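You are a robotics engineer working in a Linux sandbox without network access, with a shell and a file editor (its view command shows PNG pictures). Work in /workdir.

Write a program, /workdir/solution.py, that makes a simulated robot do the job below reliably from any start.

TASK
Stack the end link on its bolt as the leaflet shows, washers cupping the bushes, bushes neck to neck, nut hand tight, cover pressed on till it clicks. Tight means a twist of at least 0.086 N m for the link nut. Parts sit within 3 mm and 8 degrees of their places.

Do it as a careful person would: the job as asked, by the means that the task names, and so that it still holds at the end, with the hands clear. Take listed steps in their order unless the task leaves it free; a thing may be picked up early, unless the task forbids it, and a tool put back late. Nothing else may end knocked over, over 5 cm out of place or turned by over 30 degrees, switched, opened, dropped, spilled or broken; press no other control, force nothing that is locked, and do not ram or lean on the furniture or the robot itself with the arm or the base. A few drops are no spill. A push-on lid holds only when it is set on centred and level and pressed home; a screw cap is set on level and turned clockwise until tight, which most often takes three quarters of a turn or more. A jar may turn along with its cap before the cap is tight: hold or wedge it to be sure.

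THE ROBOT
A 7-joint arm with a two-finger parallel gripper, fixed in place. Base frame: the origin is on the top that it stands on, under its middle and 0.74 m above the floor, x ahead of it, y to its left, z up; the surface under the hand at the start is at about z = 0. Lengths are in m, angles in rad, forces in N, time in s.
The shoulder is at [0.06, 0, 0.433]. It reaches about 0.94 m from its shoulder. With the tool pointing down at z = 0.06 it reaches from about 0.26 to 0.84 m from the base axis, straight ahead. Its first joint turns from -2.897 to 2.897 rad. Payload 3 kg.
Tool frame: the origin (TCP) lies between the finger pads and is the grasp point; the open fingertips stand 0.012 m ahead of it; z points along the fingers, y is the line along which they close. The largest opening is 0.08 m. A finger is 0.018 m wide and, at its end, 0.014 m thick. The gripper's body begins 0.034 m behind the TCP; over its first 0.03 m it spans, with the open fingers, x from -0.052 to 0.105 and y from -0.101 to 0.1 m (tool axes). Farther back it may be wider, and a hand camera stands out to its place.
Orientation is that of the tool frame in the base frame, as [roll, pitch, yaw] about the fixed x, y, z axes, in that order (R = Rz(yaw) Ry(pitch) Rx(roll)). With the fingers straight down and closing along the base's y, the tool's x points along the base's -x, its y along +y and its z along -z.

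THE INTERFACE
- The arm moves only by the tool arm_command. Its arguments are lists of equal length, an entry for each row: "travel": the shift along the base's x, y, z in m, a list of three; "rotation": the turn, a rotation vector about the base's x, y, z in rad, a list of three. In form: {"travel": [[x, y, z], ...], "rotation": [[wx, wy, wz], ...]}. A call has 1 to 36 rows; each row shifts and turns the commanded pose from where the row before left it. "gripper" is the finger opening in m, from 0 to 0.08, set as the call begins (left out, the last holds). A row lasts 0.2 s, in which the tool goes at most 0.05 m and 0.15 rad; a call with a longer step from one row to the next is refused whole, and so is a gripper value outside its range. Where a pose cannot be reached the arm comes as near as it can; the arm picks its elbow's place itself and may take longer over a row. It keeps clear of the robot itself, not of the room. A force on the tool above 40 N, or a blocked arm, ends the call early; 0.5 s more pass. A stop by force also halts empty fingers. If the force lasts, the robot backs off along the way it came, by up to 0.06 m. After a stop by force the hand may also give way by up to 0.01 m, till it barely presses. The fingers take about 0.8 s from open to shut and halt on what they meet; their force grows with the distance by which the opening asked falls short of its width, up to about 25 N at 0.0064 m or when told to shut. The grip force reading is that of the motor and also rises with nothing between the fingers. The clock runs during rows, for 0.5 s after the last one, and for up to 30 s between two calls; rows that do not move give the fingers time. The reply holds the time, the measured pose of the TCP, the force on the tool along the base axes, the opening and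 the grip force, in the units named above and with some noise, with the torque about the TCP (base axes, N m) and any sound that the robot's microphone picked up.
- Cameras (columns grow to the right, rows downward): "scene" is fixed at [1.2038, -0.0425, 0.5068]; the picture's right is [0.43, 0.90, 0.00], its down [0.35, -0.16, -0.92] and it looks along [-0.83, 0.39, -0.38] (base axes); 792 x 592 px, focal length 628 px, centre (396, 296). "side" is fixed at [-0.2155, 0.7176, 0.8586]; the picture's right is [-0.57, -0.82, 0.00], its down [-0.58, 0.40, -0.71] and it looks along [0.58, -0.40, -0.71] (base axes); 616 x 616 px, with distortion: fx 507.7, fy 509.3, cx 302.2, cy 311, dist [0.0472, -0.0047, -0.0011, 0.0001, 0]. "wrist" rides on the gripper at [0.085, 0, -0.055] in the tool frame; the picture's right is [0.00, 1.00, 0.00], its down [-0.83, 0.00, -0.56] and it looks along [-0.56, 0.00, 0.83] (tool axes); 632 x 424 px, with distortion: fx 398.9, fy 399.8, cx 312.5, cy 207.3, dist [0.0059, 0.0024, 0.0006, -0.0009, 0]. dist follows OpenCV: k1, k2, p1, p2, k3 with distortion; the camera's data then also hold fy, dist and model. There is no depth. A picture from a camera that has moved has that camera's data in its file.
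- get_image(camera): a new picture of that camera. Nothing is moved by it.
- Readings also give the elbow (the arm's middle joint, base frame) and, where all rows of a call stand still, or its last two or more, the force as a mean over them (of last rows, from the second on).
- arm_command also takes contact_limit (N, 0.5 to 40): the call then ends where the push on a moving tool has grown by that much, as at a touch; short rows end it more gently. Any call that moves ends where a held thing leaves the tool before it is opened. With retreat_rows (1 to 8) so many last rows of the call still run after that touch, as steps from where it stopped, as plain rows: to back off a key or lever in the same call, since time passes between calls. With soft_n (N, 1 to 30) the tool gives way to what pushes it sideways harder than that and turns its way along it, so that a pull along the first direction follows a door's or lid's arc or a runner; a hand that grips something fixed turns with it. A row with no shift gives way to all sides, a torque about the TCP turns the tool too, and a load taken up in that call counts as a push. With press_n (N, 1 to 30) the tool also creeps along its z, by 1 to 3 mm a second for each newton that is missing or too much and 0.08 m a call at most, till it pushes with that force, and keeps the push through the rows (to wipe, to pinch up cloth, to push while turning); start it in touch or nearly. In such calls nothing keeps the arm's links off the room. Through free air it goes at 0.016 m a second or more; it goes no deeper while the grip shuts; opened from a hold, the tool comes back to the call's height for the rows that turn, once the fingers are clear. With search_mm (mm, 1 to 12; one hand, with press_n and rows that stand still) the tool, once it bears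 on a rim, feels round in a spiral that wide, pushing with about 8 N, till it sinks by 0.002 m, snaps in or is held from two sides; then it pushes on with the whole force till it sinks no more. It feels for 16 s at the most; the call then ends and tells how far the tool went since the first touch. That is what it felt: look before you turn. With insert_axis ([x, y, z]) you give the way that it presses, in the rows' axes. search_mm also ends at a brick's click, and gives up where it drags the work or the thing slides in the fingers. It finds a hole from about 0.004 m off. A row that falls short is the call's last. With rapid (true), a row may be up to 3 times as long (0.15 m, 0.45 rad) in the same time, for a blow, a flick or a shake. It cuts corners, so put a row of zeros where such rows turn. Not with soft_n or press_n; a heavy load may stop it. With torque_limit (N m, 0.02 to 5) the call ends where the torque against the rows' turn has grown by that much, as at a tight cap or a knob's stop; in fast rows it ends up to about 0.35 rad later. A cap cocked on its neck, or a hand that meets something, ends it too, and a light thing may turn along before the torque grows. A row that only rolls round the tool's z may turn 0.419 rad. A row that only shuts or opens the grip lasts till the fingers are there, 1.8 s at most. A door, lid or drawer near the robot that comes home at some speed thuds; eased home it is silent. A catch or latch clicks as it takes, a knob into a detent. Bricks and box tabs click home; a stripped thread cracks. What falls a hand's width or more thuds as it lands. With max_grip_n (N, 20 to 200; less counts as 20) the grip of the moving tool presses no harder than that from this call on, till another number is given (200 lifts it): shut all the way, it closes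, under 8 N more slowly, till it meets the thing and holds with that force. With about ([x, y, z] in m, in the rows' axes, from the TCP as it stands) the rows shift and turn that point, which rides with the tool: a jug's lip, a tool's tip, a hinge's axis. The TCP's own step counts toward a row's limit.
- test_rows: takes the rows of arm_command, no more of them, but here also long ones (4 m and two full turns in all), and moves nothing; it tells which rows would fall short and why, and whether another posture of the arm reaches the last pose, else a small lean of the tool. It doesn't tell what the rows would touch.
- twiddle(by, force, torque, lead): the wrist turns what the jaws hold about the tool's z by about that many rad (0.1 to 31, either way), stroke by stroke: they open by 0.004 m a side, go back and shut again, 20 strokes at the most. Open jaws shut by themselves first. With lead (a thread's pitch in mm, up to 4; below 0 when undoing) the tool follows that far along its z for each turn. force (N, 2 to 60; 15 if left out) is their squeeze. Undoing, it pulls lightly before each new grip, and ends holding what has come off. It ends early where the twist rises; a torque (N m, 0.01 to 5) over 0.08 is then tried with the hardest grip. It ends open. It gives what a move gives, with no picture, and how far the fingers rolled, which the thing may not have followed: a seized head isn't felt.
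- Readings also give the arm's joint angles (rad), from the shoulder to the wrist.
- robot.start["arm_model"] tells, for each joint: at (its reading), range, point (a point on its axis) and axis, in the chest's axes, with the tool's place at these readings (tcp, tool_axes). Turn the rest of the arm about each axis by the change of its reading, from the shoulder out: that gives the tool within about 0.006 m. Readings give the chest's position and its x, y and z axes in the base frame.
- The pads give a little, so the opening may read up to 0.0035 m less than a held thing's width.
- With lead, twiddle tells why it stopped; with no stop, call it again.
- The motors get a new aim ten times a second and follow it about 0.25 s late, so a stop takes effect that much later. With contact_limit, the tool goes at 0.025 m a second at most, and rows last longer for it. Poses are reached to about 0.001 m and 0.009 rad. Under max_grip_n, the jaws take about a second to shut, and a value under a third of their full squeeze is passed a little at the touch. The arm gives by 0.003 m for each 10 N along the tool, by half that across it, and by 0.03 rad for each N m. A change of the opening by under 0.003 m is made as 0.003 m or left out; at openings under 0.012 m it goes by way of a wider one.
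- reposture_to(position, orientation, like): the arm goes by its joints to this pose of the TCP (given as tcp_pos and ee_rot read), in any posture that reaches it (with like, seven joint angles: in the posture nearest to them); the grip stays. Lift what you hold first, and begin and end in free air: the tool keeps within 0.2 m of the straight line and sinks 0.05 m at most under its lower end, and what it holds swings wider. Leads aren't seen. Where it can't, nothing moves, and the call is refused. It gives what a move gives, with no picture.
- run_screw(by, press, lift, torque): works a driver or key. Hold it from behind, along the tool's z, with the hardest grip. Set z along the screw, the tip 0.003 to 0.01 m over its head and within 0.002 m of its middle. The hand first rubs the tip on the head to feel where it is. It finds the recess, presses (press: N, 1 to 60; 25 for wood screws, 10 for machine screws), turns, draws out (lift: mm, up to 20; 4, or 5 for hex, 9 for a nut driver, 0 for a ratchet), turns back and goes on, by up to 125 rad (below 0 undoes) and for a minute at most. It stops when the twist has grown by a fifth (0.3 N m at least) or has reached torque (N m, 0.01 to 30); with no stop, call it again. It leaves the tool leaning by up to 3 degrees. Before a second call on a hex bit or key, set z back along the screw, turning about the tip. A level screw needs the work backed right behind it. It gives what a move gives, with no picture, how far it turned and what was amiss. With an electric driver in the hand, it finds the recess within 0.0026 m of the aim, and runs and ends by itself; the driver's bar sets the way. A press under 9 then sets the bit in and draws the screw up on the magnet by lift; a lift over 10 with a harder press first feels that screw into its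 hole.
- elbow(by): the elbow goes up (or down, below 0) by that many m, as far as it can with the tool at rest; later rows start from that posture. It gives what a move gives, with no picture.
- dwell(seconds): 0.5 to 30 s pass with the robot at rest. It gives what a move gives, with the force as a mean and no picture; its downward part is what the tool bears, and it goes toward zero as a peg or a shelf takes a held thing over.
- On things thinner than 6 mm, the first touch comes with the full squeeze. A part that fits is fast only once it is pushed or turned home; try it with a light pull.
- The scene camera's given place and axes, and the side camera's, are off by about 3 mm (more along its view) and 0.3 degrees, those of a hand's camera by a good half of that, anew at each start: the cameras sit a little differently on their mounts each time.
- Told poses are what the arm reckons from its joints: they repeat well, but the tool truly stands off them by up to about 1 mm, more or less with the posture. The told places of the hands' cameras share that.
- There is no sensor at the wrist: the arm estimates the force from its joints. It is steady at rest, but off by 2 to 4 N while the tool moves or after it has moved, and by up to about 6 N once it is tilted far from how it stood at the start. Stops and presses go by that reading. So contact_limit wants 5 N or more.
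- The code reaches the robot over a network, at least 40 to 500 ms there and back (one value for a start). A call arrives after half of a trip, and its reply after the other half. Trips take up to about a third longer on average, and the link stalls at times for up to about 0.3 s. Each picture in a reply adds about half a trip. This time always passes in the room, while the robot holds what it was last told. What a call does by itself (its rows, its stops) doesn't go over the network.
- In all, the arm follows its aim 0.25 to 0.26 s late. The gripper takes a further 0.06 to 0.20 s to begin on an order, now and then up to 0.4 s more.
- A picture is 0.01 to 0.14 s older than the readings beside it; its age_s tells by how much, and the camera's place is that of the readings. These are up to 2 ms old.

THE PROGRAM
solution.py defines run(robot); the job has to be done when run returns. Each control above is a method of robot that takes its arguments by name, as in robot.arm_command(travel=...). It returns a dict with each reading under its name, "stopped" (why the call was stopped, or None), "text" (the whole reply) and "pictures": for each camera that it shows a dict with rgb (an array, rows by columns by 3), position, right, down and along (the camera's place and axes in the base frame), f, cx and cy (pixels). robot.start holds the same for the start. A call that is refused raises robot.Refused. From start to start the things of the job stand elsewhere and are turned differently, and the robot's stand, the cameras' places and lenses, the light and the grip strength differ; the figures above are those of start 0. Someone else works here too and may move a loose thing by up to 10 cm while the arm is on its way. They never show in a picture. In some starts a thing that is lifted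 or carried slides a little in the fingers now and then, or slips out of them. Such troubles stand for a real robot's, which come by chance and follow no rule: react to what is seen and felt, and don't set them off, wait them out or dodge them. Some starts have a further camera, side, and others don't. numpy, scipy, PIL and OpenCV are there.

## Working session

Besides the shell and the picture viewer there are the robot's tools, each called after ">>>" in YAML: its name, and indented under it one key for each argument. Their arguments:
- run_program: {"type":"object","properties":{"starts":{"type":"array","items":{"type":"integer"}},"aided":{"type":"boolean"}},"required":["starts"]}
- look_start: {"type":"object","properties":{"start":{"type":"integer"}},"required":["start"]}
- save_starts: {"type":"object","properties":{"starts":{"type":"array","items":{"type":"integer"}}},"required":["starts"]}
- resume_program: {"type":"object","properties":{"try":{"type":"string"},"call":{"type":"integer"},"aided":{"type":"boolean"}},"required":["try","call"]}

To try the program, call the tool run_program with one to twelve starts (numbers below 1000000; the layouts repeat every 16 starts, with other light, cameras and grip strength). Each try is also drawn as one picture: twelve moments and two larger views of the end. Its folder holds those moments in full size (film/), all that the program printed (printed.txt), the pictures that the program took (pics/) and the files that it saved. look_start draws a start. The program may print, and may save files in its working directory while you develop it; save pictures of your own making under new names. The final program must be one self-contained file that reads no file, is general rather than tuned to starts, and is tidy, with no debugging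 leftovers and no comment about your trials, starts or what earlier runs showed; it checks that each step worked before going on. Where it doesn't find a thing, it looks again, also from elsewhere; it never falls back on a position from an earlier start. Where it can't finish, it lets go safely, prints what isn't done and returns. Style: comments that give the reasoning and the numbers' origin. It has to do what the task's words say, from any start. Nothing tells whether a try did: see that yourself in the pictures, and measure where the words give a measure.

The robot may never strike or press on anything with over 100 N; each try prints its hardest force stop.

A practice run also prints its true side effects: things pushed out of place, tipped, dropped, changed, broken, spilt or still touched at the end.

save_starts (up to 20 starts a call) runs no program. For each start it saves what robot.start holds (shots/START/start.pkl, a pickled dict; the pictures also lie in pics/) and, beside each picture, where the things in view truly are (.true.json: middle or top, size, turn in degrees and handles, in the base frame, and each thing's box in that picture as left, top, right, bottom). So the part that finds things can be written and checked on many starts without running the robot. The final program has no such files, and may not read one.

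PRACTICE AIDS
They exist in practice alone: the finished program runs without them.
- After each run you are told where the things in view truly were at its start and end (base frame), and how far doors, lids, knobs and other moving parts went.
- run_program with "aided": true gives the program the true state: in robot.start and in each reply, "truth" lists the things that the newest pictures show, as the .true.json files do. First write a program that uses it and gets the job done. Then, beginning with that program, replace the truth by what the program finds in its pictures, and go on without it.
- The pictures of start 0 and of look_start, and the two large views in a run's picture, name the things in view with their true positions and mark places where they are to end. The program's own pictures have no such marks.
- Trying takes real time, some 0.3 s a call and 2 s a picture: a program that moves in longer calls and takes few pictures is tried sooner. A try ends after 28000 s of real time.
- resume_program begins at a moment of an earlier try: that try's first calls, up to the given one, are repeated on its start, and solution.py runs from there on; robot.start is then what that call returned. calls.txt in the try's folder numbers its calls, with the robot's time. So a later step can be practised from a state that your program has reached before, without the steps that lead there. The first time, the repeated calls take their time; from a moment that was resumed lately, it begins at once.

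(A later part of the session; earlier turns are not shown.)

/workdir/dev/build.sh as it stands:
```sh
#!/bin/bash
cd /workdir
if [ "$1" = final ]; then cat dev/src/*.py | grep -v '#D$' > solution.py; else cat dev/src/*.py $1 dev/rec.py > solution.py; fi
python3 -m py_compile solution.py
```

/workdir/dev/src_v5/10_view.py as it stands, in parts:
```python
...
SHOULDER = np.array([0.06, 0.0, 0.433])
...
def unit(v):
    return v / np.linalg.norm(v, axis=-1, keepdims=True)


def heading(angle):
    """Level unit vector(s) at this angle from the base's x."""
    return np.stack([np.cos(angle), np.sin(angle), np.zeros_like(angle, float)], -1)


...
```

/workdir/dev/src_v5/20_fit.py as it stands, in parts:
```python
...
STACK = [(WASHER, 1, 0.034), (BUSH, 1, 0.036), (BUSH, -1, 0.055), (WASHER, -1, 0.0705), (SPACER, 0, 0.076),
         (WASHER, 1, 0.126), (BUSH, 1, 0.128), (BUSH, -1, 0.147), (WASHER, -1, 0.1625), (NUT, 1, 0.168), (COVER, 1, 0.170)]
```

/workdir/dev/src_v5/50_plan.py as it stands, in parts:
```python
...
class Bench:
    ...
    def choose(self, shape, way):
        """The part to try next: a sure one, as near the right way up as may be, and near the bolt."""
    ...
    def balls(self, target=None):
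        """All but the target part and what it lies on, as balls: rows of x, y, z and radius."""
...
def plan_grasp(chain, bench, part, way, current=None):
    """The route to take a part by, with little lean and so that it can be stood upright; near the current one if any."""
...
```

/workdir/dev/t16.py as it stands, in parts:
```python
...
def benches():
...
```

```bash
cd /workdir; cat dev/src/60_job.py
```

```text
# ---------------------------------------------------------------- the job

ALL_ROUND = (-1.8, -0.9, 0.0, 0.9, 1.8, 2.7, 3.5)   # twists that show everything about the hand
TOUCH = 6.0      # N; the force reading wanders by up to 4 N
PITCH = 1.5      # mm, the bolt's thread
TORQUE = 0.15    # N m; well over the 0.086 that counts as tight, as the arm only estimates it
NUT_TWIST = 2.2  # from here, strokes of half a turn keep the last joint off its limit
NUT_GRIP = 0.016  # the TCP over the nut's foot: the fingertips, 0.012 m ahead, clear its flange by 1.3 mm


class Hold:
    """A part in the fingers: its middle and its axes in the tool frame, and which way its axis is to point."""

    def __init__(self, part, way, arm):
        self.shape = part.shape
        self.offset, self.axes = (part.position - arm.position) @ arm.axes * [1, 0, 1], arm.axes.T @ part.axes
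        self.square = abs(self.axes[1, 2]) < 0.3
        if self.square:   # the pads lay its axis along them
            self.axes = swing(self.axes[:, 2], unit(self.axes[:, 2] * [1, 0, 1])) @ self.axes
        self.way = way or np.sign(tool_axes(0.0, level_lean(self.axes[:, 2], 0))[2] @ self.axes[:, 2])

    def fills(self, opening):
        """Whether this reading suits the part. The nut reads up to 4 mm wider across its corners or its flange."""
        if self.square:
            return -3 * MM < opening - self.shape.width < 4.5 * MM
        return max(min(self.shape.height, self.shape.width) - 4 * MM, MM) < opening < self.shape.span + MM

    @property
    def top(self):
        return self.way * self.axes[:, 2]

    @property
    def level(self):
        return level_lean(self.top, 1)

    @property
    def foot(self):
        return self.offset - self.top * self.shape.height / 2

    def measure(self, view):
        """Find it in this picture, as it may have slid along the pads or turned between them."""
        tcp, tool = view.hand

        def fit(position, axes, reaches):
            return Fit([view], self.shape, position, [1.5 * MM, 0.4 * MM, 1.5 * MM, 0, 0.05, 0.1 * (self.shape is NUT)],
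                       axes, frame=tool, pivot=tcp, reaches=reaches)

        def worth(found):
            # A part slides with its weight, so a fit that has its foot off to one side has to be clearly better.
            moved = found.position - self.way * found.axes[:, 2] * self.shape.height / 2 - (tcp + tool @ self.foot)
            return found.merit - 0.3 * ramp(np.linalg.norm(moved[:2]), 0, 3 * MM)

        stayed = [fit(tcp + tool @ self.offset, tool @ self.axes @ spin, (3, 3, 2, 2)) for spin in self.shape.spins]
        tilts = [turn([0, angle, 0]) for angle in (-0.3, -0.15, 0, 0.15, 0.3)]
        slid = [fit(tcp + tool @ (tilt @ self.offset + shift), tool @ tilt @ self.axes, (8, 5, 3))
                for shift in MM * grid([-4, 0, 4], [0], [-6, -2, 2, 6, 10]) for tilt in tilts]
        slid += [fit(tcp + tool @ self.offset - drop * MM * UP, tool @ self.axes, (8, 5, 3)) for drop in range(0, 22, 3)]
        slid = [fit(rough.position, rough.axes, (3, 3, 2, 2)) for rough in sorted(slid, key=worth)[-3:]]
        best = max(stayed + slid, key=lambda found: worth(found) + 0.1 * (found in stayed))
        log("hold", self.offset * 1000, "change", ((best.position - tcp) @ tool - self.offset) * 1000, spin_between(self.axes, tool.T @ best.axes), "%.2f %.2f stayed %.2f" % (best.score, best.merit, stayed[0].merit))  #D
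        self.offset, self.axes = (best.position - tcp) @ tool, tool.T @ best.axes


class Job:
    def __init__(self, robot):
        self.arm, self.bench = Arm(robot), None
        self.route, self.hold = None, None   # the route that the hand is out on, and what it holds
        self.last_seen = None                # where the part in work was before it went missing
        self.at_bolt = False                 # whether that part has been over the bolt
        self.tip = None                      # the bolt's tip, as it was last seen beside a held part
        self.reason = "it took too many tries"

    # ---- looking round

    def sweep(self, position):
        views = []
        for twist in ALL_ROUND[::1 if self.arm.reply["joint angles"][6] > -0.8 else -1]:
            try:
                self.arm.reposture(position, twist)
            except self.arm.robot.Refused:
                continue
            views.append(self.arm.look())
        return views

    def find_bolt(self):
        arm, views = self.arm, []
        for place in [arm.position] + [at_height(SHOULDER, 0.42) + 0.45 * heading(angle) for angle in (0.0, 1.0, -1.0)]:
            views = views[-7:] + self.sweep(place)
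            arm.wood = wood_colour(views)
            for view in views:
                view.classify(arm.wood)
            bolt = find_bolt(views)
            if bolt is not None:
                return bolt, views
        raise Setback("the bolt was not found")

    def set_up(self):
        """Find the bolt, calibrate the wrist camera on it and survey the table."""
        arm = self.arm
        bolt, far = self.find_bolt()
        near = []
        # The mount's error turns with the hand and the bolt doesn't, so views from all round tell them
        # apart. Views from beside the bolt fix the camera's distance, and leaning ones its height.
        for k, twist in enumerate(ALL_ROUND[::-1]):
            arm.reposture(at_height(bolt, HUB), twist)
            near.append(arm.look())
            axes = tool_axes(bearing(bolt) + twist, -0.5 * (k % 2))
            arm.go(at_height(bolt, 0.23) + (0.04 if k % 4 < 2 else -0.04) * axes[:, 1], axes)
            near.append(arm.look())
            arm.go(at_height(bolt, HUB))
        views = far[-7:] + near
        # The camera's told place also stands off the TCP's by a millimetre or so along the base's axes.
        effects = np.concatenate([np.c_[np.eye(3), view.hand[1]] for view in near])
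        offsets = np.concatenate([view.told_eye - view.hand[0] for view in near])
        arm.camera_shift = np.linalg.lstsq(effects, offsets, rcond=None)[0][:3]
        for view in views:
            view.told_eye -= arm.camera_shift
        bolt = find_bolt(near)
        if bolt is None:
            raise Setback("the bolt was lost from view")
        fit = Fit(near, BOLT, at_height(bolt, BOLT_TOP / 2), [5 * MM, 5 * MM, MM, 0, 0, 0],
                  reaches=(14, 8, 5, 3, 2), mount_spread=[2 * MM] * 3 + [0.0035] * 3)
        log("calibration", fit.position * 1000, fit.mount * 1000, fit.score, arm.camera_shift * 1000)  #D
        if fit.score < 0.35:
            raise Setback("the camera could not be calibrated on the bolt")
        arm.mount = fit.mount
        for view in views:
            view.correct(arm.mount)
        self.bench, self.tip = Bench(views, at_height(fit.position, 0)), fit.position + BOLT_TOP / 2 * UP

    def on_bolt(self, z):
        """The point of the bolt's axis at this true height; the arm's own heights are off by up to 1 mm."""
        return self.tip + (z - BOLT_TOP) * UP

    def height(self, point):
        """The true height of a point near the bolt."""
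        return point[2] - self.tip[2] + BOLT_TOP

    def foot_height(self, fit):
        return self.height(fit.position) - fit.shape.height / 2

    def look_for(self, shape):
        """Survey again from over the bolt, then from round about, till no part of this shape is missing."""
        bench = self.bench
        self.rise()
        middle = self.sweep(at_height(bench.bolt, HUB))
        bench.survey(middle, shape)
        around = [bench.bolt + 0.17 * heading(bearing(bench.bolt) + angle) for angle in (0.0, np.pi / 2, -np.pi / 2, np.pi)]
        for place in around if self.last_seen is None else [self.last_seen] + around:
            if not bench.missing(shape):
                break
            reach = np.clip(np.linalg.norm(place[:2] - SHOULDER[:2]), 0.33, 0.66)   # what the arm has at this height
            bench.survey(middle + self.sweep(at_height(SHOULDER, HUB) + reach * heading(bearing(place))), shape)

    # ---- moving

    def check(self, moved, what):
        """Raise if the part that should be held is gone, or if a move was stopped."""
        arm, hold = self.arm, self.hold
        if hold and not hold.fills(arm.opening):
            self.hold, self.last_seen = None, arm.position
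            self.at_bolt |= np.linalg.norm((arm.position - self.bench.bolt)[:2]) < 0.02
            arm.stand(2, gripper=hold.shape.width + PLAY)
            raise Setback(f"the {hold.shape.name} slipped out {what}")
        if not moved:
            raise Setback(f"the arm was stopped {what}")

    def move(self, poses, what, **options):
        """Follow the poses. The force reading may feign a light touch, so a first one isn't final."""
        arm = self.arm
        if not arm.follow(poses, **options):
            if not arm.reply["stopped"] and arm.position[2] > BOLT_TOP + 0.04:
                # With the upper arm upright, rows can wind the first joint to its limit; a move by the joints frees it.
                arm.reposture(at_height(self.bench.bolt, HUB), np.clip(arm.twist, TWISTS[0], TWISTS[-1]))
                self.route = None
            self.check("force" in str(arm.reply["stopped"]) and "limit" not in arm.reply["stopped"], what)
            nearest = np.argmin([np.linalg.norm(point - arm.position) for point, _ in poses])
            self.check(arm.follow(poses[nearest:], step=0.004, contact_limit=8), what)
        self.check(True, what)

    def travel(self, poses, gaps, what):
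        """Briskly where the way is clear by 0.015 m, else slowly and stopping at a touch."""
        tight = np.minimum(gaps, np.r_[gaps[0], gaps[:-1]]) < 0.015
        for stretch in np.split(np.arange(len(poses)), np.nonzero(np.diff(tight))[0] + 1):
            self.move([poses[k] for k in stretch], what, **(dict(step=0.005, contact_limit=8) if tight[stretch[0]] else {}))

    def set_out(self, route, what, **options):
        """Go along a route to over its goal."""
        arm = self.arm
        self.withdraw()
        if np.linalg.norm(spin_between(arm.aim[1], route.poses[0][1])) > 0.1 or abs(arm.reply["joint angles"][2]) > 0.4:
            self.rise()
            hub = at_height(self.bench.bolt, HUB + 0.05 * abs(route.first_lean))
            try:
                arm.reposture(hub, route.twist, route.first_lean)
            except arm.robot.Refused:
                # Too much in one go: turn the hand upright, and let the next rows bring the lean.
                for twist in np.linspace(arm.twist, route.twist, 3):
                    arm.reposture(hub, twist)
            self.check(True, what)
        if not arm.reaches(route.poses + [(route.goal, route.axes)]):
            raise Setback(f"the arm would fall short {what}")
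        self.move(route.poses[:1], what, **options)
        self.route = route
        self.travel(route.poses[1:], route.gaps[1:], what)

    def withdraw(self):
        """Straight up, and back along the route to over the bolt."""
        arm, route = self.arm, self.route
        if route:
            hover = route.poses[-1][0]
            if arm.position[2] < hover[2] - 0.005:
                self.move([(at_height(arm.aim[0], hover[2]), arm.aim[1])], "going up", step=0.005, contact_limit=15)
            last = np.argmin([np.linalg.norm(point - arm.position) for point, _ in route.poses])
            self.travel(route.poses[last::-1], route.gaps[last::-1], "on the way to the bolt")
            self.route = None

    def rise(self):
        self.withdraw()
        self.move([(at_height(self.arm.aim[0], HUB), self.arm.aim[1])], "over the bolt")

    def let_go(self):
        self.check(True, "before it was let go")
        self.arm.stand(2, gripper=self.arm.opening + PLAY)
        self.hold = None

    # ---- taking a part

    def inspect(self, part, views):
        """Measure the part with one more picture."""
        bench = self.bench
        views.append(self.arm.look())
        if len(views) == 1:
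            bench.update(views)   # someone may have moved this part, or put another one next to it
        before = part.position, part.axes, part.merit
        if len(views) < 3:
            part.measure(views, 3 * MM, (16, 8, 4, 3, 2), any_way=part.merit < 1.3 or not part.upright)
        else:
            part.measure(views, 2 * MM, (4, 3, 2))
            part.rest_on_table(views)
        part.rate(views[:2])   # in the last picture the fingers hide the wood round it
        log("look", len(views), part.shape.name, part.position * 1000, (part.position - before[0]) * 1000, part.axes[:, 2], "%.2f %.2f" % (part.score, part.merit))  #D
        # Before the dark vice a black part makes no blob and only its edges tell, at times only from nearer.
        faint = part.trust < 0.9 and part.merit < 1.25
        if faint and len(views) == 1:
            part.position, part.axes, part.merit = before
        if part not in bench.parts or part.is_gone(views[-1]) or faint and len(views) > 1:
            bench.forget(part)
            raise Setback(f"no {part.shape.name} is where one was seen")

    def take(self, part, way):
        """Come down round the part, measuring it on the way, and grip it."""
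        arm, bench, name, views = self.arm, self.bench, part.shape.name, []
        self.last_seen, route = part.position, plan_grasp(arm.chain, bench, part, way)
        if route is None:
            bench.forget(part)
            raise Setback(f"the {name} can't be reached")
        log("plan", name, way, part.position, "twist %.1f lean %.2f gap %.0f" % (route.twist, route.lean, route.gap * 1000), (route.gaps * 1000).round()[-7:], arm.reply["time"])  #D
        bench.bad_routes.append(route)   # till it has proved good
        aside = route.goal - grasp_point(part, route.lean)
        self.set_out(route, f"on the way to the {name}", gripper=route.opening)
        self.inspect(part, views)
        self.move([(grasp_point(part, route.lean) + aside + 0.05 * UP, route.axes)], f"over the {name}",
                  step=0.005, contact_limit=8)
        self.inspect(part, views)
        part.inspected = True
        bench.bad_routes.pop()

        # Now its pose is sure, and the plan is made again.
        if part.top(way)[2] < -0.5 and bench.choose(part.shape, way) is not part:
            raise Setback(f"this {name} lies upside down")
        route = plan_grasp(arm.chain, bench, part, way, current=route)
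        if route: log("replan twist %.1f lean %.2f gap %.0f" % (route.twist, route.lean, route.gap * 1000))  #D
        if route is None or route.lean != self.route.lean or abs(route.twist - self.route.twist) > 0.55:
            raise Setback(f"the {name} has to be taken another way")
        self.route, aside = route, route.goal - grasp_point(part, route.lean)
        bench.bad_routes.append(route)
        self.move([(route.goal + height * UP, route.axes) for height in (0.05, 0)], f"going down to the {name}",
                  step=0.005, contact_limit=TOUCH, gripper=route.opening)
        self.inspect(part, views)
        arm.settle(grasp_point(part, route.lean) + aside)
        if part.grip_point[2] < part.floor + 0.0055:
            # A washer that lies flat is lower than the fingertips, so they feel for its floor.
            arm.go(arm.aim[0] - 0.006 * UP, step=0.0005, contact_limit=5)
        self.hold = Hold(part, way, arm)
        arm.stand(2, gripper=0.0)
        log("gripped", arm.opening, arm.reply["grip_force"], self.hold.offset * 1000, "level %.2f" % self.hold.level, arm.reply["ft_force"])  #D
        arm.look(covers=[])  #D
        bench.forget(part, ghost=bool(arm.opening < MM))
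        self.check(True, "of the closing fingers")
        bench.bad_routes.pop()
        self.withdraw()

    def put_down(self):
        """Set the held part on bare table, turned toward the right way up as far as the hand can."""
        arm, hold = self.arm, self.hold
        for lean in put_down_lean(hold.level) * np.array([1, 0.9, 0.7, 0]) if hold.square else [0.0]:
            under = -np.min((hold.offset + hold.shape.corners @ hold.axes.T) @ tool_axes(0.0, lean)[2])
            route = plan_put_down(arm.chain, self.bench, arm.opening, lean, under)
            if route:
                log("put down", route.goal, "twist %.1f lean %.2f level %.2f gap %.0f" % (route.twist, lean, hold.level, route.gap * 1000))  #D
                self.set_out(route, "on the way to put it down")
                arm.go(route.goal, step=0.005, contact_limit=TOUCH)
                self.let_go()
                arm.look()  #D
                self.last_seen = route.goal
                return
        raise Setback(f"there is no room to put the {hold.shape.name} down")

    # ---- putting it on the bolt

    def carry_to_bolt(self):
        """Bring the held part over the bolt, upright; False if it can't be held so."""
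        arm, hold = self.arm, self.hold
        fits = hold.square and fits_bolt(hold.shape, hold.level)
        route = fits and plan_to_bolt(arm.chain, self.bench, hold.shape, hold.level, arm.twist)
        if route:
            self.at_bolt = True
            self.set_out(route, "over the bolt")
        return bool(route)

    def line_up(self):
        """Measure the held part and the bolt's tip in one picture, so that the camera's errors cancel."""
        view = self.arm.look(covers=[])
        self.hold.measure(view)
        guess = at_height(self.bench.bolt, self.tip[2] - TIP.height / 2)
        fit = Fit([view], TIP, guess, [MM, MM, 0, 0, 0, 0], reaches=(6, 3, 2, 2))
        if fit.score > 0.6 and self.hold.shape is not COVER:   # the nut hides the tip by then
            self.tip = at_height(fit.position, self.tip[2])
        log("line", (fit.position - self.bench.bolt)[:2] * 1000, "%.2f" % fit.score)  #D

    def set_on_tip(self, depth, enough):
        """Lower the held part's foot by depth past the bolt's tip; it has to get at least enough past it."""
        arm, hold = self.arm, self.hold

        def pose(foot):
            axes = swing(arm.aim[1] @ hold.top, UP) @ arm.aim[1]
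            return foot - axes @ hold.foot, axes

        # The bores leave 0.7 mm of play, about as much as the measures err; if it stops, aim a little aside.
        for aside in 1.2 * MM * np.r_[np.zeros((2, 3)), heading(np.arange(0, 12, 2) * np.pi / 5)[:5]]:
            self.move([pose(self.tip + 0.025 * UP)], "over the bolt", step=0.02)
            self.line_up()
            arm.settle(*pose(self.tip + aside + 0.004 * UP))
            arm.go(*pose(self.tip + aside - depth * UP), step=0.0015, contact_limit=8)
            if hold.shape is COVER and self.height(arm.position + arm.axes @ hold.foot) > BOLT_TOP - enough:
                # It has only 0.5 mm of play round the nut's corners, so the hand feels for the way.
                arm.note(arm.robot.arm_command(travel=[[0, 0, 0]] * 3, rotation=[[0, 0, 0]] * 3,
                                               press_n=8, search_mm=2, insert_axis=[0, 0, -1]))
                log("search", arm.reply["text"][:60], arm.reply["text"][-250:])  #D
            self.check(True, "at the bolt's tip")
            foot = self.height(arm.position + arm.axes @ hold.foot)
            log("tip", (arm.position + arm.axes @ hold.foot - self.tip) * 1000, arm.reply["ft_force"])  #D
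            if foot < BOLT_TOP - enough:
                return foot
        raise Setback(f"the {hold.shape.name} would not go on the bolt")

    def slide_on(self, seat):
        """Thread a washer, bush or spacer on the bolt, and let it slide down to its seat."""
        arm = self.arm
        self.set_on_tip(0.013, 0.0075)
        goal = self.on_bolt(seat + MM) - arm.aim[1] @ self.hold.foot
        # The palm, 0.034 m behind the TCP, can't pass the bolt's tip; a leaning finger's root could meet the stack.
        arm.go(at_height(goal, max(goal[2], BOLT_TOP - 0.026)), step=0.004, contact_limit=TOUCH)
        self.let_go()

    def start_nut(self):
        """Set the nut on the thread, and make the first half turn without letting go."""
        arm, hold = self.arm, self.hold
        # It comes to rest on the thread's start, 1.5 mm under the tip.
        height = self.set_on_tip(0.005, 0.5 * MM)
        poses = [(self.on_bolt(height - MM - PITCH * MM * angle / (2 * np.pi)) - turn(-angle * UP) @ arm.aim[1] @ hold.foot,
                  turn(-angle * UP) @ arm.aim[1]) for angle in np.arange(0, np.pi, 0.13)]
        arm.follow(poses)
        self.let_go()
        self.leave_nut()

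    def leave_nut(self):
        """Straight up with open fingers; the hand has turned away from the route that it came by."""
        arm, self.route = self.arm, None
        arm.stand(2, gripper=2 * NUT.radius + PLAY)
        self.move([(at_height(arm.aim[0], TRANSIT), arm.aim[1])], "going up from the nut", step=0.005, contact_limit=15)

    def set_cover(self, seat):
        """Lower the cover over the nut till it rests, 1.2 mm over its seat."""
        self.set_on_tip(BOLT_TOP - seat, 0.004)
        self.let_go()

    def find_on_bolt(self, shape, way, seat):
        """From over the bolt, with the hand upright: the fit of this part on it, or None."""
        arm, bolt = self.arm, self.bench.bolt
        route = plan_to_bolt(arm.chain, self.bench, shape, 0.0, NUT_TWIST if shape is NUT else arm.twist)
        if route is None:
            raise Setback("the hand has no room at the bolt")
        self.set_out(route, "over the bolt")
        views = []
        # A view from farther back sees the stack more from its side, which tells heights better.
        for back in (0.05, 0.0):
            place = at_height(bolt, TRANSIT - 0.02) + back * route.axes[:, 0]
            self.move([(place, route.axes)], "over the bolt", contact_limit=8)
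            views.append(arm.look())
        heights = np.arange(seat, BOLT_TOP + 0.002, 0.003) + shape.height / 2
        ways = [spin @ FLIP if way < 0 else spin for spin in shape.spins]
        spread = [0.5 * MM, 0.5 * MM, 1.5 * MM, 0, 0, 0.2 * (shape is NUT)]
        fits = [Fit(views, shape, self.on_bolt(z), spread, axes, reaches=(5, 3, 2)) for z in heights for axes in ways]
        fit = max(fits, key=lambda fit: fit.merit + 0.2 * (self.height(fit.position) < heights[0] + 0.004))
        if shape is COVER:   # it may have caught on the nut's corners and sit askew
            askew = [Fit(views, shape, self.on_bolt(z), [2 * MM, 2 * MM, 1.5 * MM, 0.15, 0.15, 0]) for z in heights]
            fit = max([fit] + askew, key=lambda fit: fit.merit - 0.3 * (fit in askew))
        log("on bolt", shape.name, "%.1f" % ((self.foot_height(fit) - seat) * 1000), fit.axes[:2, 2], (fit.position - bolt)[:2] * 1000, "%.2f %.2f" % (fit.score, fit.merit), "first %.2f %.2f" % (fits[0].score, fits[0].merit))  #D
        # Its merit and the share of its material come to 1.9 or more if it is there, and to 1 at most if it isn't.
        filled = min((shares(view, shape, fit.position, fit.axes) or [0])[0] for view in views)
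        return fit if fit.merit + filled > 1.45 else None

    def tighten(self, seat, foot):
        """Run the nut down till it is on its seat and the twist rises at once at a new grip."""
        arm = self.arm
        # A call makes about three turns, and the nut needs six.
        for _ in range(7):
            arm.stand(2, gripper=2 * NUT.radius + PLAY)
            arm.settle(self.on_bolt(foot + NUT_GRIP))
            reply = arm.note(arm.robot.twiddle(by=20, force=15, torque=TORQUE, lead=PITCH))
            log("twiddle", arm.position * 1000, reply["joint angles"], reply["text"][reply["text"].find("fingers rolled"):], reply["torque"], arm.opening)  #D
            felt = self.height(arm.position) - NUT_GRIP
            self.leave_nut()
            fit = self.find_on_bolt(NUT, 1, seat)
            foot = self.foot_height(fit) if fit else felt
            # Round a tight nut the fingers still roll up to half a rad before they bear on its corners.
            if "twist" in str(reply["stopped"]) and reply["fingers rolled"] < 1 and foot < seat + 2.5 * MM:
                return
        raise Setback("the nut would not get tight")

    def lift_cover(self, fit):
        """Take the cover off the nut again. The fingertips stay level with its foot, over the top washer."""
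        arm = self.arm
        arm.stand(2, gripper=COVER.span + PLAY)
        arm.settle(fit.position + 0.003 * UP)
        self.hold = Hold(fit, 1, arm)
        arm.stand(2, gripper=0.0)
        self.withdraw()

    def press_home(self, seat):
        """Press the cover with the shut fingertips, harder each time, till it clicks."""
        arm = self.arm
        touch = self.on_bolt(seat + COVER.height + 0.012)
        arm.stand(2, gripper=0.0)
        arm.settle(touch + 0.006 * UP)
        # The arm gives, so each step of 1.8 mm adds about 4.5 N; it stops itself at 40 N.
        for depth in 1.8 * MM * np.arange(2, 11):
            if "snap" in arm.heard or arm.reply["ft_force"][2] > 35 or not arm.go(touch - depth * UP, step=0.001):
                break
            log("press", "%.0f" % (depth / 0.0003), arm.position[2], arm.reply["ft_force"])  #D
        arm.go(touch + 0.02 * UP, step=0.01)
        if "snap" not in arm.heard:
            raise Setback("the cover would not click")

    def finish(self, shape, way, seat):
        """Bring home the part that is on the bolt; False if it isn't there."""
        fit = self.find_on_bolt(shape, way, seat)
        if fit is None:
            return False
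        foot = self.foot_height(fit)
        if shape is NUT:
            self.tighten(seat, foot)
        elif shape is COVER:
            # It clicks only if it is pressed level and centred; then it rests 1.2 mm over its seat.
            if "snap" not in self.arm.heard and (fit.axes[2, 2] < np.cos(0.1) or foot > seat + 0.004):
                self.lift_cover(fit)
                raise Setback("the cover would not sit level")
            self.press_home(seat)
        elif foot > seat + 0.005:
            raise Setback(f"the {shape.name} is stuck on the bolt")
        self.bench.wanted.remove(shape)
        self.bench.stack_top = seat + shape.height
        return True

    def add(self, shape, way, seat):
        """Get one part onto the stack, whatever happens to it on the way."""
        bench, self.at_bolt = self.bench, False
        unfound, vain_searches = 0, 0
        for _ in range(16):
            NOTE.update(shape=shape.name, seat=seat)  #D
            if self.arm.knocks > 3:
                raise Setback("the hand keeps running into something")
            try:
                if self.hold:
                    self.put_down()
                if self.at_bolt and self.finish(shape, way, seat):
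                    return
                self.at_bolt = False
                if bench.missing(shape) > unfound or not bench.choose(shape, way):
                    self.look_for(shape)
                    unfound = bench.missing(shape)
                part = bench.choose(shape, way)
                if part is None:
                    self.reason, vain_searches = f"no {shape.name} was found", vain_searches + 1
                    if vain_searches == 2:
                        break
                    continue
                self.take(part, way)
                if not self.carry_to_bolt():
                    continue   # the next round puts it down, turned toward the right way up
                if shape is NUT:
                    self.start_nut()
                elif shape is COVER:
                    self.set_cover(seat)
                else:
                    self.slide_on(seat)
            except (Setback, self.arm.robot.Refused) as setback:
                log("SETBACK", setback, self.arm.reply["time"])  #D
                self.reason = setback
        raise Setback(self.reason)

    def leave(self):
        """Empty the hand, and take it clear of the work."""
        for step in (self.put_down, self.lower_and_open, self.rise):
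            try:
                if self.hold or step == self.rise:
                    step()
            except (Setback, self.arm.robot.Refused) as setback:
                print("While leaving:", setback)

    def lower_and_open(self):
        """The last resort: down until the held part or the hand touches something, and let go there."""
        self.arm.go(at_height(self.arm.aim[0], 0.015), step=0.005, contact_limit=TOUCH)
        self.let_go()


def run(robot):
    job, done = Job(robot), 0
    try:
        job.set_up()
        for step in STACK:
            job.add(*step)
            done += 1
        print("Done: the link is stacked, the nut is tight and the cover has clicked.")
    except Exception as trouble:   # whatever it was, what is left to do is told and the hand is emptied
        if not isinstance(trouble, (Setback, robot.Refused)): raise  #D
        print(f"Not done: {trouble}. Still to go on the bolt:", ", ".join(shape.name for shape, _, _ in STACK[done:]))
    if job.bench:   # before that, the hand has stayed high and empty
        job.leave()
    job.arm.look()  #D
```

```bash
cd /workdir; cat dev/src/40_arm.py; cat dev/t16.py; cat dev/t53.py; cat dev/t54.py
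```

```text
# ---------------------------------------------------------------- the arm

class Setback(Exception):
    """A step went wrong; another try may mend it."""


def tool_axes(yaw, lean=0.0):
    """Fingers down, the camera looking toward yaw; a lean below 0 swings the camera's side up."""
    return turn(np.multiply.outer(yaw, UP)) @ turn(np.multiply.outer(lean, [0, -1.0, 0])) @ np.diag([-1.0, 1, -1])


def bearing(place):
    """The direction of a place from the arm's first joint."""
    return np.arctan2(place[1] - SHOULDER[1], place[0] - SHOULDER[0])


def spin_between(first, second):
    return Rotation.from_matrix(second @ np.swapaxes(first, -1, -2)).as_rotvec()


def finger_corners(opening):
    """The corners of the two fingers in the tool frame, with room for the camera mount's error."""
    return [grid([-0.012, 0.013], side * (opening / 2 + np.array([-0.002, 0.03])), [-0.03, 0.014]) for side in (-1, 1)]


class Chain:
    """The arm's joints, to tell which poses it reaches with the elbow straight up."""

    def __init__(self, start):
        model = start["arm_model"]
        self.at, self.limits = np.array(model["at"]), np.array(model["range"])
        self.points = np.r_[model["point"], [model["tcp"]]] + start["chest position"]
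        self.axes = unit(np.array(model["axis"]))
        self.tool = Rotation.from_euler("xyz", start["ee_rot"]).as_matrix()

    def forward(self, angles):
        """For rows of joint angles: points on the joints (then the TCP), their axes and the tool's axes."""
        rotation, points, axes = np.tile(np.eye(3), (len(angles), 1, 1)), [np.tile(self.points[0], (len(angles), 1))], []
        for j in range(7):
            axes.append(rotation @ self.axes[j])
            rotation = rotation @ turn(np.outer(angles[:, j] - self.at[j], self.axes[j]))
            points.append(points[-1] + rotation @ (self.points[j + 1] - self.points[j]))
        return np.stack(points, 1), np.stack(axes, 1), rotation @ self.tool

    def solve(self, positions, twists, leans):
        """Joint angles for poses whose yaw is twist from the bearing, and their room to the limits."""
        bearings = bearing(positions.T)
        goal_axes = tool_axes(bearings + twists, leans)
        angles = np.tile([0, 0.4, 0, 1.9, 0, 0.85, 0], (len(positions), 1))
        angles[:, 0], angles[:, 6] = bearings, -twists
        for _ in range(25):
            points, axes, tool = self.forward(angles)
            error = np.c_[positions - points[:, 7], 0.3 * spin_between(tool, goal_axes)]
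            effect = np.concatenate([np.cross(axes, points[:, 7:] - points[:, :7]), 0.3 * axes], 2)
            effect[:, 2] = 0   # the third joint stays at 0, which keeps the elbow up
            step = np.linalg.solve(effect @ effect.swapaxes(1, 2) + 1e-4 * np.eye(7), effect @ error[..., None])[..., 0]
            angles += step * np.minimum(1, 0.35 / (np.abs(step).max(1, keepdims=True) + 1e-9))
        room = np.minimum(angles - self.limits[:, 0], self.limits[:, 1] - angles).min(1)
        room = np.minimum(room, angles[:, 3] - 0.6)   # the elbow is straight at about 0.47
        return angles, np.where(np.linalg.norm(error, axis=1) < MM, room, -1)


class Arm:
    """The robot's controls, with the commanded pose (aim) kept beside the measured one."""

    def __init__(self, robot):
        self.robot, self.chain = robot, Chain(robot.start)
        self.mount, self.camera_shift, self.wood, self.heard = np.zeros(6), np.zeros(3), None, ""
        self.knocks = 0   # the stops at the robot's own force limit
        self.note(robot.start)

    def note(self, reply):
        self.reply, self.opening = reply, reply["opening"]
        self.position = np.array(reply["tcp_pos"])
        self.axes = Rotation.from_euler("xyz", reply["ee_rot"]).as_matrix()
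        self.aim = self.position, self.axes
        self.heard += str(reply.get("heard") or "")
        self.knocks += "passed its limit" in str(reply.get("stopped"))
        if reply.get("heard") or reply.get("stopped"): log("reply", reply["time"], self.position * 1000, reply.get("heard"), str(reply.get("stopped"))[:110], reply["ft_force"], self.opening)  #D
        return reply

    @property
    def twist(self):
        """The hand's yaw from its bearing, as the last joint has it."""
        yaw = np.arctan2(-self.axes[0, 1], self.axes[1, 1])
        return (yaw - bearing(self.position) + 2.3) % (2 * np.pi) - 2.3

    def rows(self, poses, step):
        travel, rotation = [], []
        for (start, start_axes), (end, end_axes) in zip([self.aim] + poses, poses):
            shift, spin = end - start, spin_between(start_axes, end_axes)
            count = int(max(np.linalg.norm(shift) / step, np.linalg.norm(spin) / 0.14)) + 1
            travel += [(shift / count).tolist()] * count
            rotation += [(spin / count).tolist()] * count
        return travel, rotation

    def follow(self, poses, step=0.04, **options):
        """Go through the poses in straight lines; False if a call was stopped or the arm fell short."""
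        travel, rotation = self.rows(poses, step)
        for first in range(0, len(travel), 36):
            rows = slice(first, first + 36)
            if self.note(self.robot.arm_command(travel=travel[rows], rotation=rotation[rows], **options))["stopped"]:
                return False
        # Under a load it stands off by 0.3 mm for each N.
        if np.linalg.norm(self.position - poses[-1][0]) > 0.005 + 0.4 * MM * np.linalg.norm(self.reply["ft_force"]):
            log("SHORT", self.position * 1000, poses[-1][0] * 1000, self.reply["joint angles"])  #D
            return False
        self.aim = poses[-1]
        return True

    def go(self, position, axes=None, step=0.04, **options):
        return self.follow([(np.array(position), self.aim[1] if axes is None else axes)], step, **options)

    def reaches(self, poses):
        shifts = [(end - start).tolist() for (start, _), (end, _) in zip([self.aim] + poses, poses)]
        spins = [spin_between(start, end).tolist() for (_, start), (_, end) in zip([self.aim] + poses, poses)]
        text = self.robot.test_rows(travel=shifts, rotation=spins)["text"]
        if "fall short: row" in text: log("test", text[:300])  #D
        return "fall short: row" not in text

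    def settle(self, position, axes=None):
        """Go to a pose near by, and trim away the millimetre that the joints' friction may leave."""
        axes = self.aim[1] if axes is None else axes
        self.go(position, axes, step=0.005, contact_limit=8)
        for _ in range(3):
            shift, spin = position - self.position, spin_between(self.axes, axes)
            if np.linalg.norm(shift * [1, 1, 0.5]) < 0.4 * MM and np.linalg.norm(spin) < 0.012:
                break
            self.go(self.aim[0] + shift, turn(spin) @ self.aim[1], step=0.005, contact_limit=8)
        if np.linalg.norm(position - self.position) > 0.003:
            raise Setback("the hand met something on its way")
        self.aim = position, axes

    def stand(self, rows, **options):
        aim = self.aim
        self.note(self.robot.arm_command(travel=[[0, 0, 0]] * rows, rotation=[[0, 0, 0]] * rows, **options))
        self.aim = aim

    def reposture(self, position, twist, lean=0.0):
        """Go by the joints, which also undoes the elbow's drift from earlier turns of the hand."""
        angles, _ = self.chain.solve(np.array([position]), np.array([twist]), np.array([lean]))
        axes = tool_axes(bearing(position) + twist, lean)
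        self.note(self.robot.reposture_to(position=list(map(float, position)), like=angles[0].tolist(),
                                          orientation=Rotation.from_matrix(axes).as_euler("xyz").tolist()))
        if np.linalg.norm(position - self.position) > 0.01:
            raise Setback("the arm was stopped while it turned the hand")
        self.aim = np.array(position), axes

    def look(self, covers=None):
        """A wrist picture; covers are points in the tool frame whose hulls hide the scene."""
        covers = finger_corners(self.opening) if covers is None else covers
        view = View(self.robot.get_image(camera="wrist")["pictures"]["wrist"],
                    [self.position + points @ self.axes.T for points in covers])
        view.hand = self.position, self.axes
        view.told_eye -= self.camera_shift
        view.correct(self.mount)
        if self.wood is not None:
            view.classify(self.wood)
        return view
exec(open('/workdir/dev/off.py').read().replace("sorted(glob.glob('/workdir/dev/src/*.py'))","sorted(glob.glob('/workdir/dev/src/*.py'))[:6]"))
import os
def benches():
    if os.path.exists('/workdir/dev/benches.pkl'):
        for st,d in pickle.load(open('/workdir/dev/benches.pkl','rb')):
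            B=Bench.__new__(Bench); B.__dict__.update(d); SH={s.name:s for s in (WASHER,BUSH,SPACER,NUT,COVER)}
            B.wanted=[s for s,_,_ in STACK]; P=[]
            for n,pos,ax,sc,me in B.parts: p=Part(SH[n],pos,ax); p.score,p.merit=sc,me; P.append(p)
            B.parts=P; yield st,B
        return
    out=[]
    for st,S in runs('010_*'):
        V=[view_of(s,S[-1]['wood']) for s in S]; b=find_bolt(V[:14])
        f=Fit(V[7:],BOLT,at_height(b,BOLT_TOP/2),[.005,.005,.001,0,0,0],mount_spread=[.002]*3+[.0035]*3,reaches=(14,8,5,3,2))
        for v in V: v.correct(f.mount)
        B=Bench(V[:14]+V[18:],at_height(f.position,0)); out.append((st,B))
    for st,S in runs('011_*'):
        V=[view_of(s,S[21]['wood'],S[21]['mount']) for s in S[:21]]; out.append((st,Bench(V,at_height(find_bolt(V[7:]),0))))
    pickle.dump([(st,dict(B.__dict__,wanted=None,parts=[(p.shape.name,p.position,p.axes,p.score,p.merit) for p in B.parts])) for st,B in out],open('/workdir/dev/benches.pkl','wb'))
    yield from out
chain=Chain(pickle.load(open('/workdir/shots/0/start.pkl','rb')))
if __name__=='__main__':
  for st,B in benches():
    o=[]; t=time.time()
    for shape,way,seat in STACK:
        p=B.choose(shape,way); r=plan_grasp(chain,B,p,way)
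        if r is None: o.append(shape.name[0]+':NONE')
        else:
            q=plan_to_bolt(chain,B,shape,r.lean,r.twist)
            o.append('%s:%.1f/%.1f/%d'%(shape.name[0],r.twist,r.lean,1000*min(r.gap,.099))+('X' if q is None else '' if abs(q.twist-r.twist)<.05 else '>%.1f'%q.twist))
        B.parts.remove(p); B.stack_top=seat+shape.height
    print(st,'%.0fs'%(time.time()-t),*o,flush=True)
exec(open('/workdir/dev/t39.py').read().split("if __name__")[0])
b,new=bench_at('028_start213',[94],NUT)
print([(np.round(s,3),np.round(e,3),np.round(k,2)) for s,e,k in b.sheets])
p=Part(NUT,np.array([.681,.529,.0055])); b.parts=[p]; b.stack_top=.168
pickle.dump((b.sheets,b.board,b.bolt,b.vice_axes),open('/workdir/dev/b213.pkl','wb'))
tw,le=grid(TWISTS[::2],np.arange(-12,11)/10).T
pl=Planner(chain,b.bolt,b.balls(p),NUT.width)
room,gap=pl.check(grasp_point(p,le),tw,le)
G=np.where(room>0,gap*1000,np.nan).reshape(-1,23)
print('     ',' '.join('%4.1f'%l for l in le[:23]))
for t,g in zip(TWISTS[::2],G): print('%5.1f'%t,' '.join('   .' if np.isnan(x) else '%4.0f'%x for x in g))
print(bearing(p.position), chain.limits)
exec(open('/workdir/dev/t39.py').read().split("if __name__")[0])
def tool_axes(yaw, lean=0.0):
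    return turn(np.multiply.outer(yaw, UP)) @ turn(np.multiply.outer(np.real(lean), [0, -1.0, 0])) @ turn(np.multiply.outer(np.imag(lean), [1.0, 0, 0])) @ np.diag([-1.0, 1, -1])
def hang(leans, boxes, opening=0.028):
    corners = np.concatenate([origin + grid(*zip(low, high)) @ frame.T for origin, frame, low, high in hand_boxes(opening)[boxes]])
    corners=np.r_[corners,corners*[1,-1,1]]
    return -(tool_axes(0.0, leans)[..., 2, :] @ corners.T).min(-1)
b=Bench.__new__(Bench); b.sheets,b.board,b.bolt,b.vice_axes=pickle.load(open('/workdir/dev/b213.pkl','rb'))
p=Part(NUT,np.array([.681,.529,.0055])); b.parts=[p]; b.stack_top=.168
tw,le,ro=grid(TWISTS,np.arange(-9,7)/10,np.arange(-4,5)/10).T
L=le+1j*ro
pl=Planner(chain,b.bolt,b.balls(p),NUT.width)
goals=at_height(p.position,0)+np.outer(hang(L,FINGERTIP)+.001,UP)
room,gap=pl.check(goals,tw,L)
for k in np.argsort(-np.where(room>0.03,gap,-1))[:25]: print('twist %.1f lean %.1f roll %.1f room %.2f gap %.0f z %.1f'%(tw[k],le[k],ro[k],room[k],gap[k]*1000,goals[k,2]*1000))
```

```bash
cd /workdir; cat > dev/t55.py <<'E'
exec(open('/workdir/dev/t16.py').read().split("if __name__")[0])
import sys
rng=np.random.default_rng(int(sys.argv[1])); n=0; bad=[]
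t0=time.time()
for st,B in benches():
    for k in range(int(sys.argv[2])):
        shape,way,seat=STACK[rng.integers(len(STACK))]
        p=B.choose(shape,way); old=p.position.copy()
        if p.floor>0.005: continue
        for _ in range(30):
            new=old+rng.uniform(.04,.10)*heading(rng.uniform(0,7)); p.position=new
            bl=B.balls(p); low=bl[bl[:,2]<0.04]
            gap=(np.linalg.norm(low[:,:2]-new[:2],axis=1)-low[:,3]).min()-shape.radius
            # under a leaflet?
            under=False
            for s,e,b in B.sheets:
                u=unit(e-s); a=(new-s)@u; d=(new-s)@b
                under|= -0.01<a<np.linalg.norm(e-s)+.01 and -0.01<d<0.2
            if gap>0.015 and not under: break
        else:
            p.position=old; continue
        n+=1
        r=plan_grasp(chain,B,p,way)
        if r is None:
            bad.append((st,shape.name,new)); print(st,shape.name,old.round(3),new.round(3),'gap %.0f r %.2f'%(gap*1000,np.linalg.norm(new[:2]-SHOULDER[:2])),flush=True)
        p.position=old
print(n,len(bad),time.time()-t0)
pickle.dump(bad,open('/workdir/dev/bad%s.pkl'%sys.argv[1],'wb'))
E
(timeout 560 python3 dev/t55.py 1 25 > dev/t55_1.txt 2>&1 &) ; timeout 560 python3 dev/t55.py 2 25; sleep 5; cat dev/t55_1.txt
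```

```text
9 nut [0.791 0.297 0.003] [0.825 0.343 0.003] gap 38 r 0.84
266 1 155.2730531692505
224 0 130.28543734550476
```

```bash
cd /workdir; sed -i 's/if gap>0.015 and not under/if gap>0.003 and not under/; s/rng.uniform(.04,.10)/rng.uniform(.06,.10)/' dev/t55.py; (timeout 560 python3 dev/t55.py 3 60 > dev/t55_1.txt 2>&1 &) ; timeout 560 python3 dev/t55.py 4 60; sleep 25; cat dev/t55_1.txt
```

```text
0 cover [0.721 0.371 0.008] [0.819 0.375 0.008] gap 99 r 0.85
0 cover [0.721 0.371 0.008] [0.796 0.426 0.008] gap 43 r 0.85
5 cover [0.809 0.167 0.007] [0.896 0.184 0.007] gap 133 r 0.86
5 nut [0.657 0.467 0.005] [0.615 0.539 0.005] gap 61 r 0.77
5 nut [0.657 0.467 0.005] [0.72  0.537 0.005] gap 12 r 0.85
9 nut [0.791 0.297 0.003] [0.844 0.344 0.003] gap 41 r 0.86
9 nut [0.791 0.297 0.003] [0.864 0.359 0.003] gap 30 r 0.88
9 nut [0.791 0.297 0.003] [0.867 0.317 0.003] gap 71 r 0.87
568 8 330.1308341026306
1 bush [0.616 0.012 0.01 ] [ 0.655 -0.068  0.01 ] gap 5 r 0.60
5 cover [0.809 0.167 0.007] [0.897 0.171 0.007] gap 147 r 0.85
9 nut [0.791 0.297 0.003] [0.86  0.329 0.003] gap 58 r 0.87
9 nut [0.791 0.297 0.003] [0.851 0.293 0.003] gap 52 r 0.84
```

```bash
cd /workdir; dev/build.sh final; python3 dev/lint.py; wc solution.py; grep -n "log(\|NOTE\|#D\|open(" solution.py | head; cp solution.py dev/solution_029_final.py; cp -r dev/src dev/src_v6; sed -n 1,140p solution.py
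```

```text
undefined []
unused []
attrs never read set()
lines 1624 {120: 17, 130: 0, 140: 0, 150: 0}
101         red, green, blue = cv2.split(np.log(self.smooth + 4))
 1623 11457 89567 solution.py
102:        red, green, blue = cv2.split(np.log(self.smooth + 4))
1606:    def lower_and_open(self):
"""Stack a sway bar end link on its bolt, tighten the nut and press the cover on."""
import cv2
import numpy as np
from scipy.spatial.transform import Rotation

MM = 0.001
UP = np.array([0.0, 0.0, 1.0])
SHOULDER = np.array([0.06, 0.0, 0.433])

# Sizes of the kit, measured in wrist pictures and by touch.
BOLT_TOP, BOLT_RADIUS, BOLT_HEAD = 0.1785, 4.75 * MM, 0.034
BOARD_TOP, BOARD_HALF = 0.018, np.array([0.085, 0.06])
SHEET_LEAN, SHEET_HEIGHT = 0.47, 0.265   # the leaflets are 0.297 m sheets that reach 0.265 m high


def unit(v):
    return v / np.linalg.norm(v, axis=-1, keepdims=True)


def heading(angle):
    """Level unit vector(s) at this angle from the base's x."""
    return np.stack([np.cos(angle), np.sin(angle), np.zeros_like(angle, float)], -1)


def at_height(place, z):
    return np.array([place[0], place[1], z])


def turn(vector):
    return Rotation.from_rotvec(vector).as_matrix()


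def grid(*axes):
    """All combinations of the values on the axes, one to a row."""
    return np.stack(np.meshgrid(*axes, indexing="ij"), -1).reshape(-1, len(axes))


def ramp(value, low, high):
    return np.clip((value - low) / (high - low), 0, 1)


def sample(image, pixels):
    """Bilinear values of an image at pixel places given in an array of any shape; bytes count as 0 to 1."""
    flat = np.asarray(pixels, np.float32).reshape(-1, 2)
    padded = np.zeros((-(-len(flat) // 1024) * 1024, 2), np.float32)   # remap takes no long rows
    padded[:len(flat)] = flat
    out = cv2.remap(image, padded.reshape(-1, 1024, 2), None, cv2.INTER_LINEAR,
                    borderMode=cv2.BORDER_REPLICATE) / (255 if image.dtype == np.uint8 else 1)
    return out.reshape(len(padded), -1)[:len(flat)].reshape(np.shape(pixels)[:-1] + image.shape[2:])


# ---------------------------------------------------------------- pictures

class View:
    """A wrist picture with its camera."""

    def __init__(self, picture, covers):
        """covers are the sets of points whose hulls hide the scene: the fingers and what they hold."""
        self.rgb = picture["rgb"]
        self.told_eye = np.array(picture["position"], float)
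        self.told_axes = Rotation.from_matrix([picture[k] for k in ("right", "down", "along")]).as_matrix()
        self.matrix = np.array([[picture["f"], 0, picture["cx"]],
                                [0, picture.get("fy", picture["f"]), picture["cy"]], [0, 0, 1.0]])
        self.dist = np.array(picture.get("dist", np.zeros(5)), float)
        self.smooth = cv2.GaussianBlur(self.rgb.astype(np.float32), (0, 0), 0.8)
        self.correct(np.zeros(6))
        covered = np.pad(np.zeros(np.subtract(self.rgb.shape[:2], 2), np.uint8), 1, constant_values=255)
        for points in covers:
            cv2.fillConvexPoly(covered, cv2.convexHull(self.project(points).astype(np.int32)), 255)
        self.open = ~cv2.dilate(covered, np.ones((5, 5), np.uint8))

    def correct(self, mount):
        """Apply the mount's error: a shift and a turn, in the camera's own axes."""
        self.eye = self.told_eye + mount[:3] @ self.told_axes
        self.axes = turn(mount[3:]) @ self.told_axes

    def project(self, points):
        local = (np.asarray(points) - self.eye) @ self.axes.T
        depth = np.maximum(local[..., 2], 0.01)
        x, y = np.clip(local[..., 0] / depth, -3, 3), np.clip(local[..., 1] / depth, -3, 3)
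        k1, k2, p1, p2, k3 = self.dist
        r2 = x * x + y * y
        gain = 1 + r2 * (k1 + r2 * (k2 + r2 * k3))
        bent = np.stack([x * gain + 2 * p1 * x * y + p2 * (r2 + 2 * x * x),
                         y * gain + p1 * (r2 + 2 * y * y) + 2 * p2 * x * y], -1)
        return bent * np.diag(self.matrix)[:2] + self.matrix[:2, 2]

    def rays(self, pixels):
        flat = cv2.undistortPoints(np.array(pixels, float).reshape(-1, 1, 2), self.matrix, self.dist)[:, 0]
        return unit(np.c_[flat, np.ones(len(flat))] @ self.axes)

    def on_level(self, pixels, z):
        """Where the rays of these pixels come down to the height z (far away if they never do)."""
        rays = self.rays(pixels)
        return self.eye + rays * ((z - self.eye[2]) / np.minimum(rays[:, 2:], -0.01))

    def shows(self, pixels):
        return sample(self.open, pixels) > 0.5

    def colours(self):
        """Light, red and yellow. Log ratios don't change with brightness, and a colour cast only shifts them."""
        red, green, blue = cv2.split(np.log(self.smooth + 4))
        return (red + green + blue) / 3, red - green, green - blue

    def classify(self, wood):
        """Soft masks of the materials, from their colours against that of the table's wood.

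        Against the wood, yellow is about -0.9 on the bushes, -0.3 on steel and paper, up to +0.1 in
        shadows and +0.2 to +0.4 on brass; the washer board is as yellow as dull brass, but 0.12
        redder. The black parts are at least 0.6 darker than what lies round them, and over 1.3 where
        they mirror the wood; a hard shadow has the wood's colour too, but is 1.2 darker at most.
        """
        light, red, yellow = self.colours()
        red, yellow = red - wood[0], yellow - wood[1]
        around = cv2.morphologyEx(light, cv2.MORPH_CLOSE, np.ones((91, 91), np.uint8))
        blue, brassiness = ramp(-yellow, 0.42, 0.62), yellow - np.maximum(red, 0)
        masks = {
            "blue": blue,
            "black": ramp(around - light - 0.5 * ramp(yellow, -0.2, -0.05), 0.45, 0.85) * (1 - blue),
            "brass": ramp(brassiness, 0.06, 0.16),
            "brassiness": ramp(brassiness, -0.5, 0.5),
            "steel": ramp(-yellow, 0.06, 0.18) * (1 - blue),
            "wood": ramp(yellow, -0.16, -0.08),
            "board": ramp(red, 0.05, 0.1) * ramp(yellow, 0, 0.06),
        }
        self.masks = {name: np.uint8(255 * mask + 0.5) for name, mask in masks.items()}   # bytes spare memory


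def wood_colour(views):
    """The table fills most of what is yellowish in the pictures (grey is near 0, wood near 0.25)."""
    colours = np.concatenate([np.dstack(view.colours()[1:])[view.open > 0][::13].copy() for view in views])
    return np.median(colours[colours[:, 1] > 0.5 * np.percentile(colours[:, 1], 85)], axis=0)


# ---------------------------------------------------------------- shapes and their fit to pictures

class Shape:
    """A part that is round about its own z axis, with its origin half way up.

    profile is its half section: corners (radius, z) in mm, out along the foot and back along the top.
```

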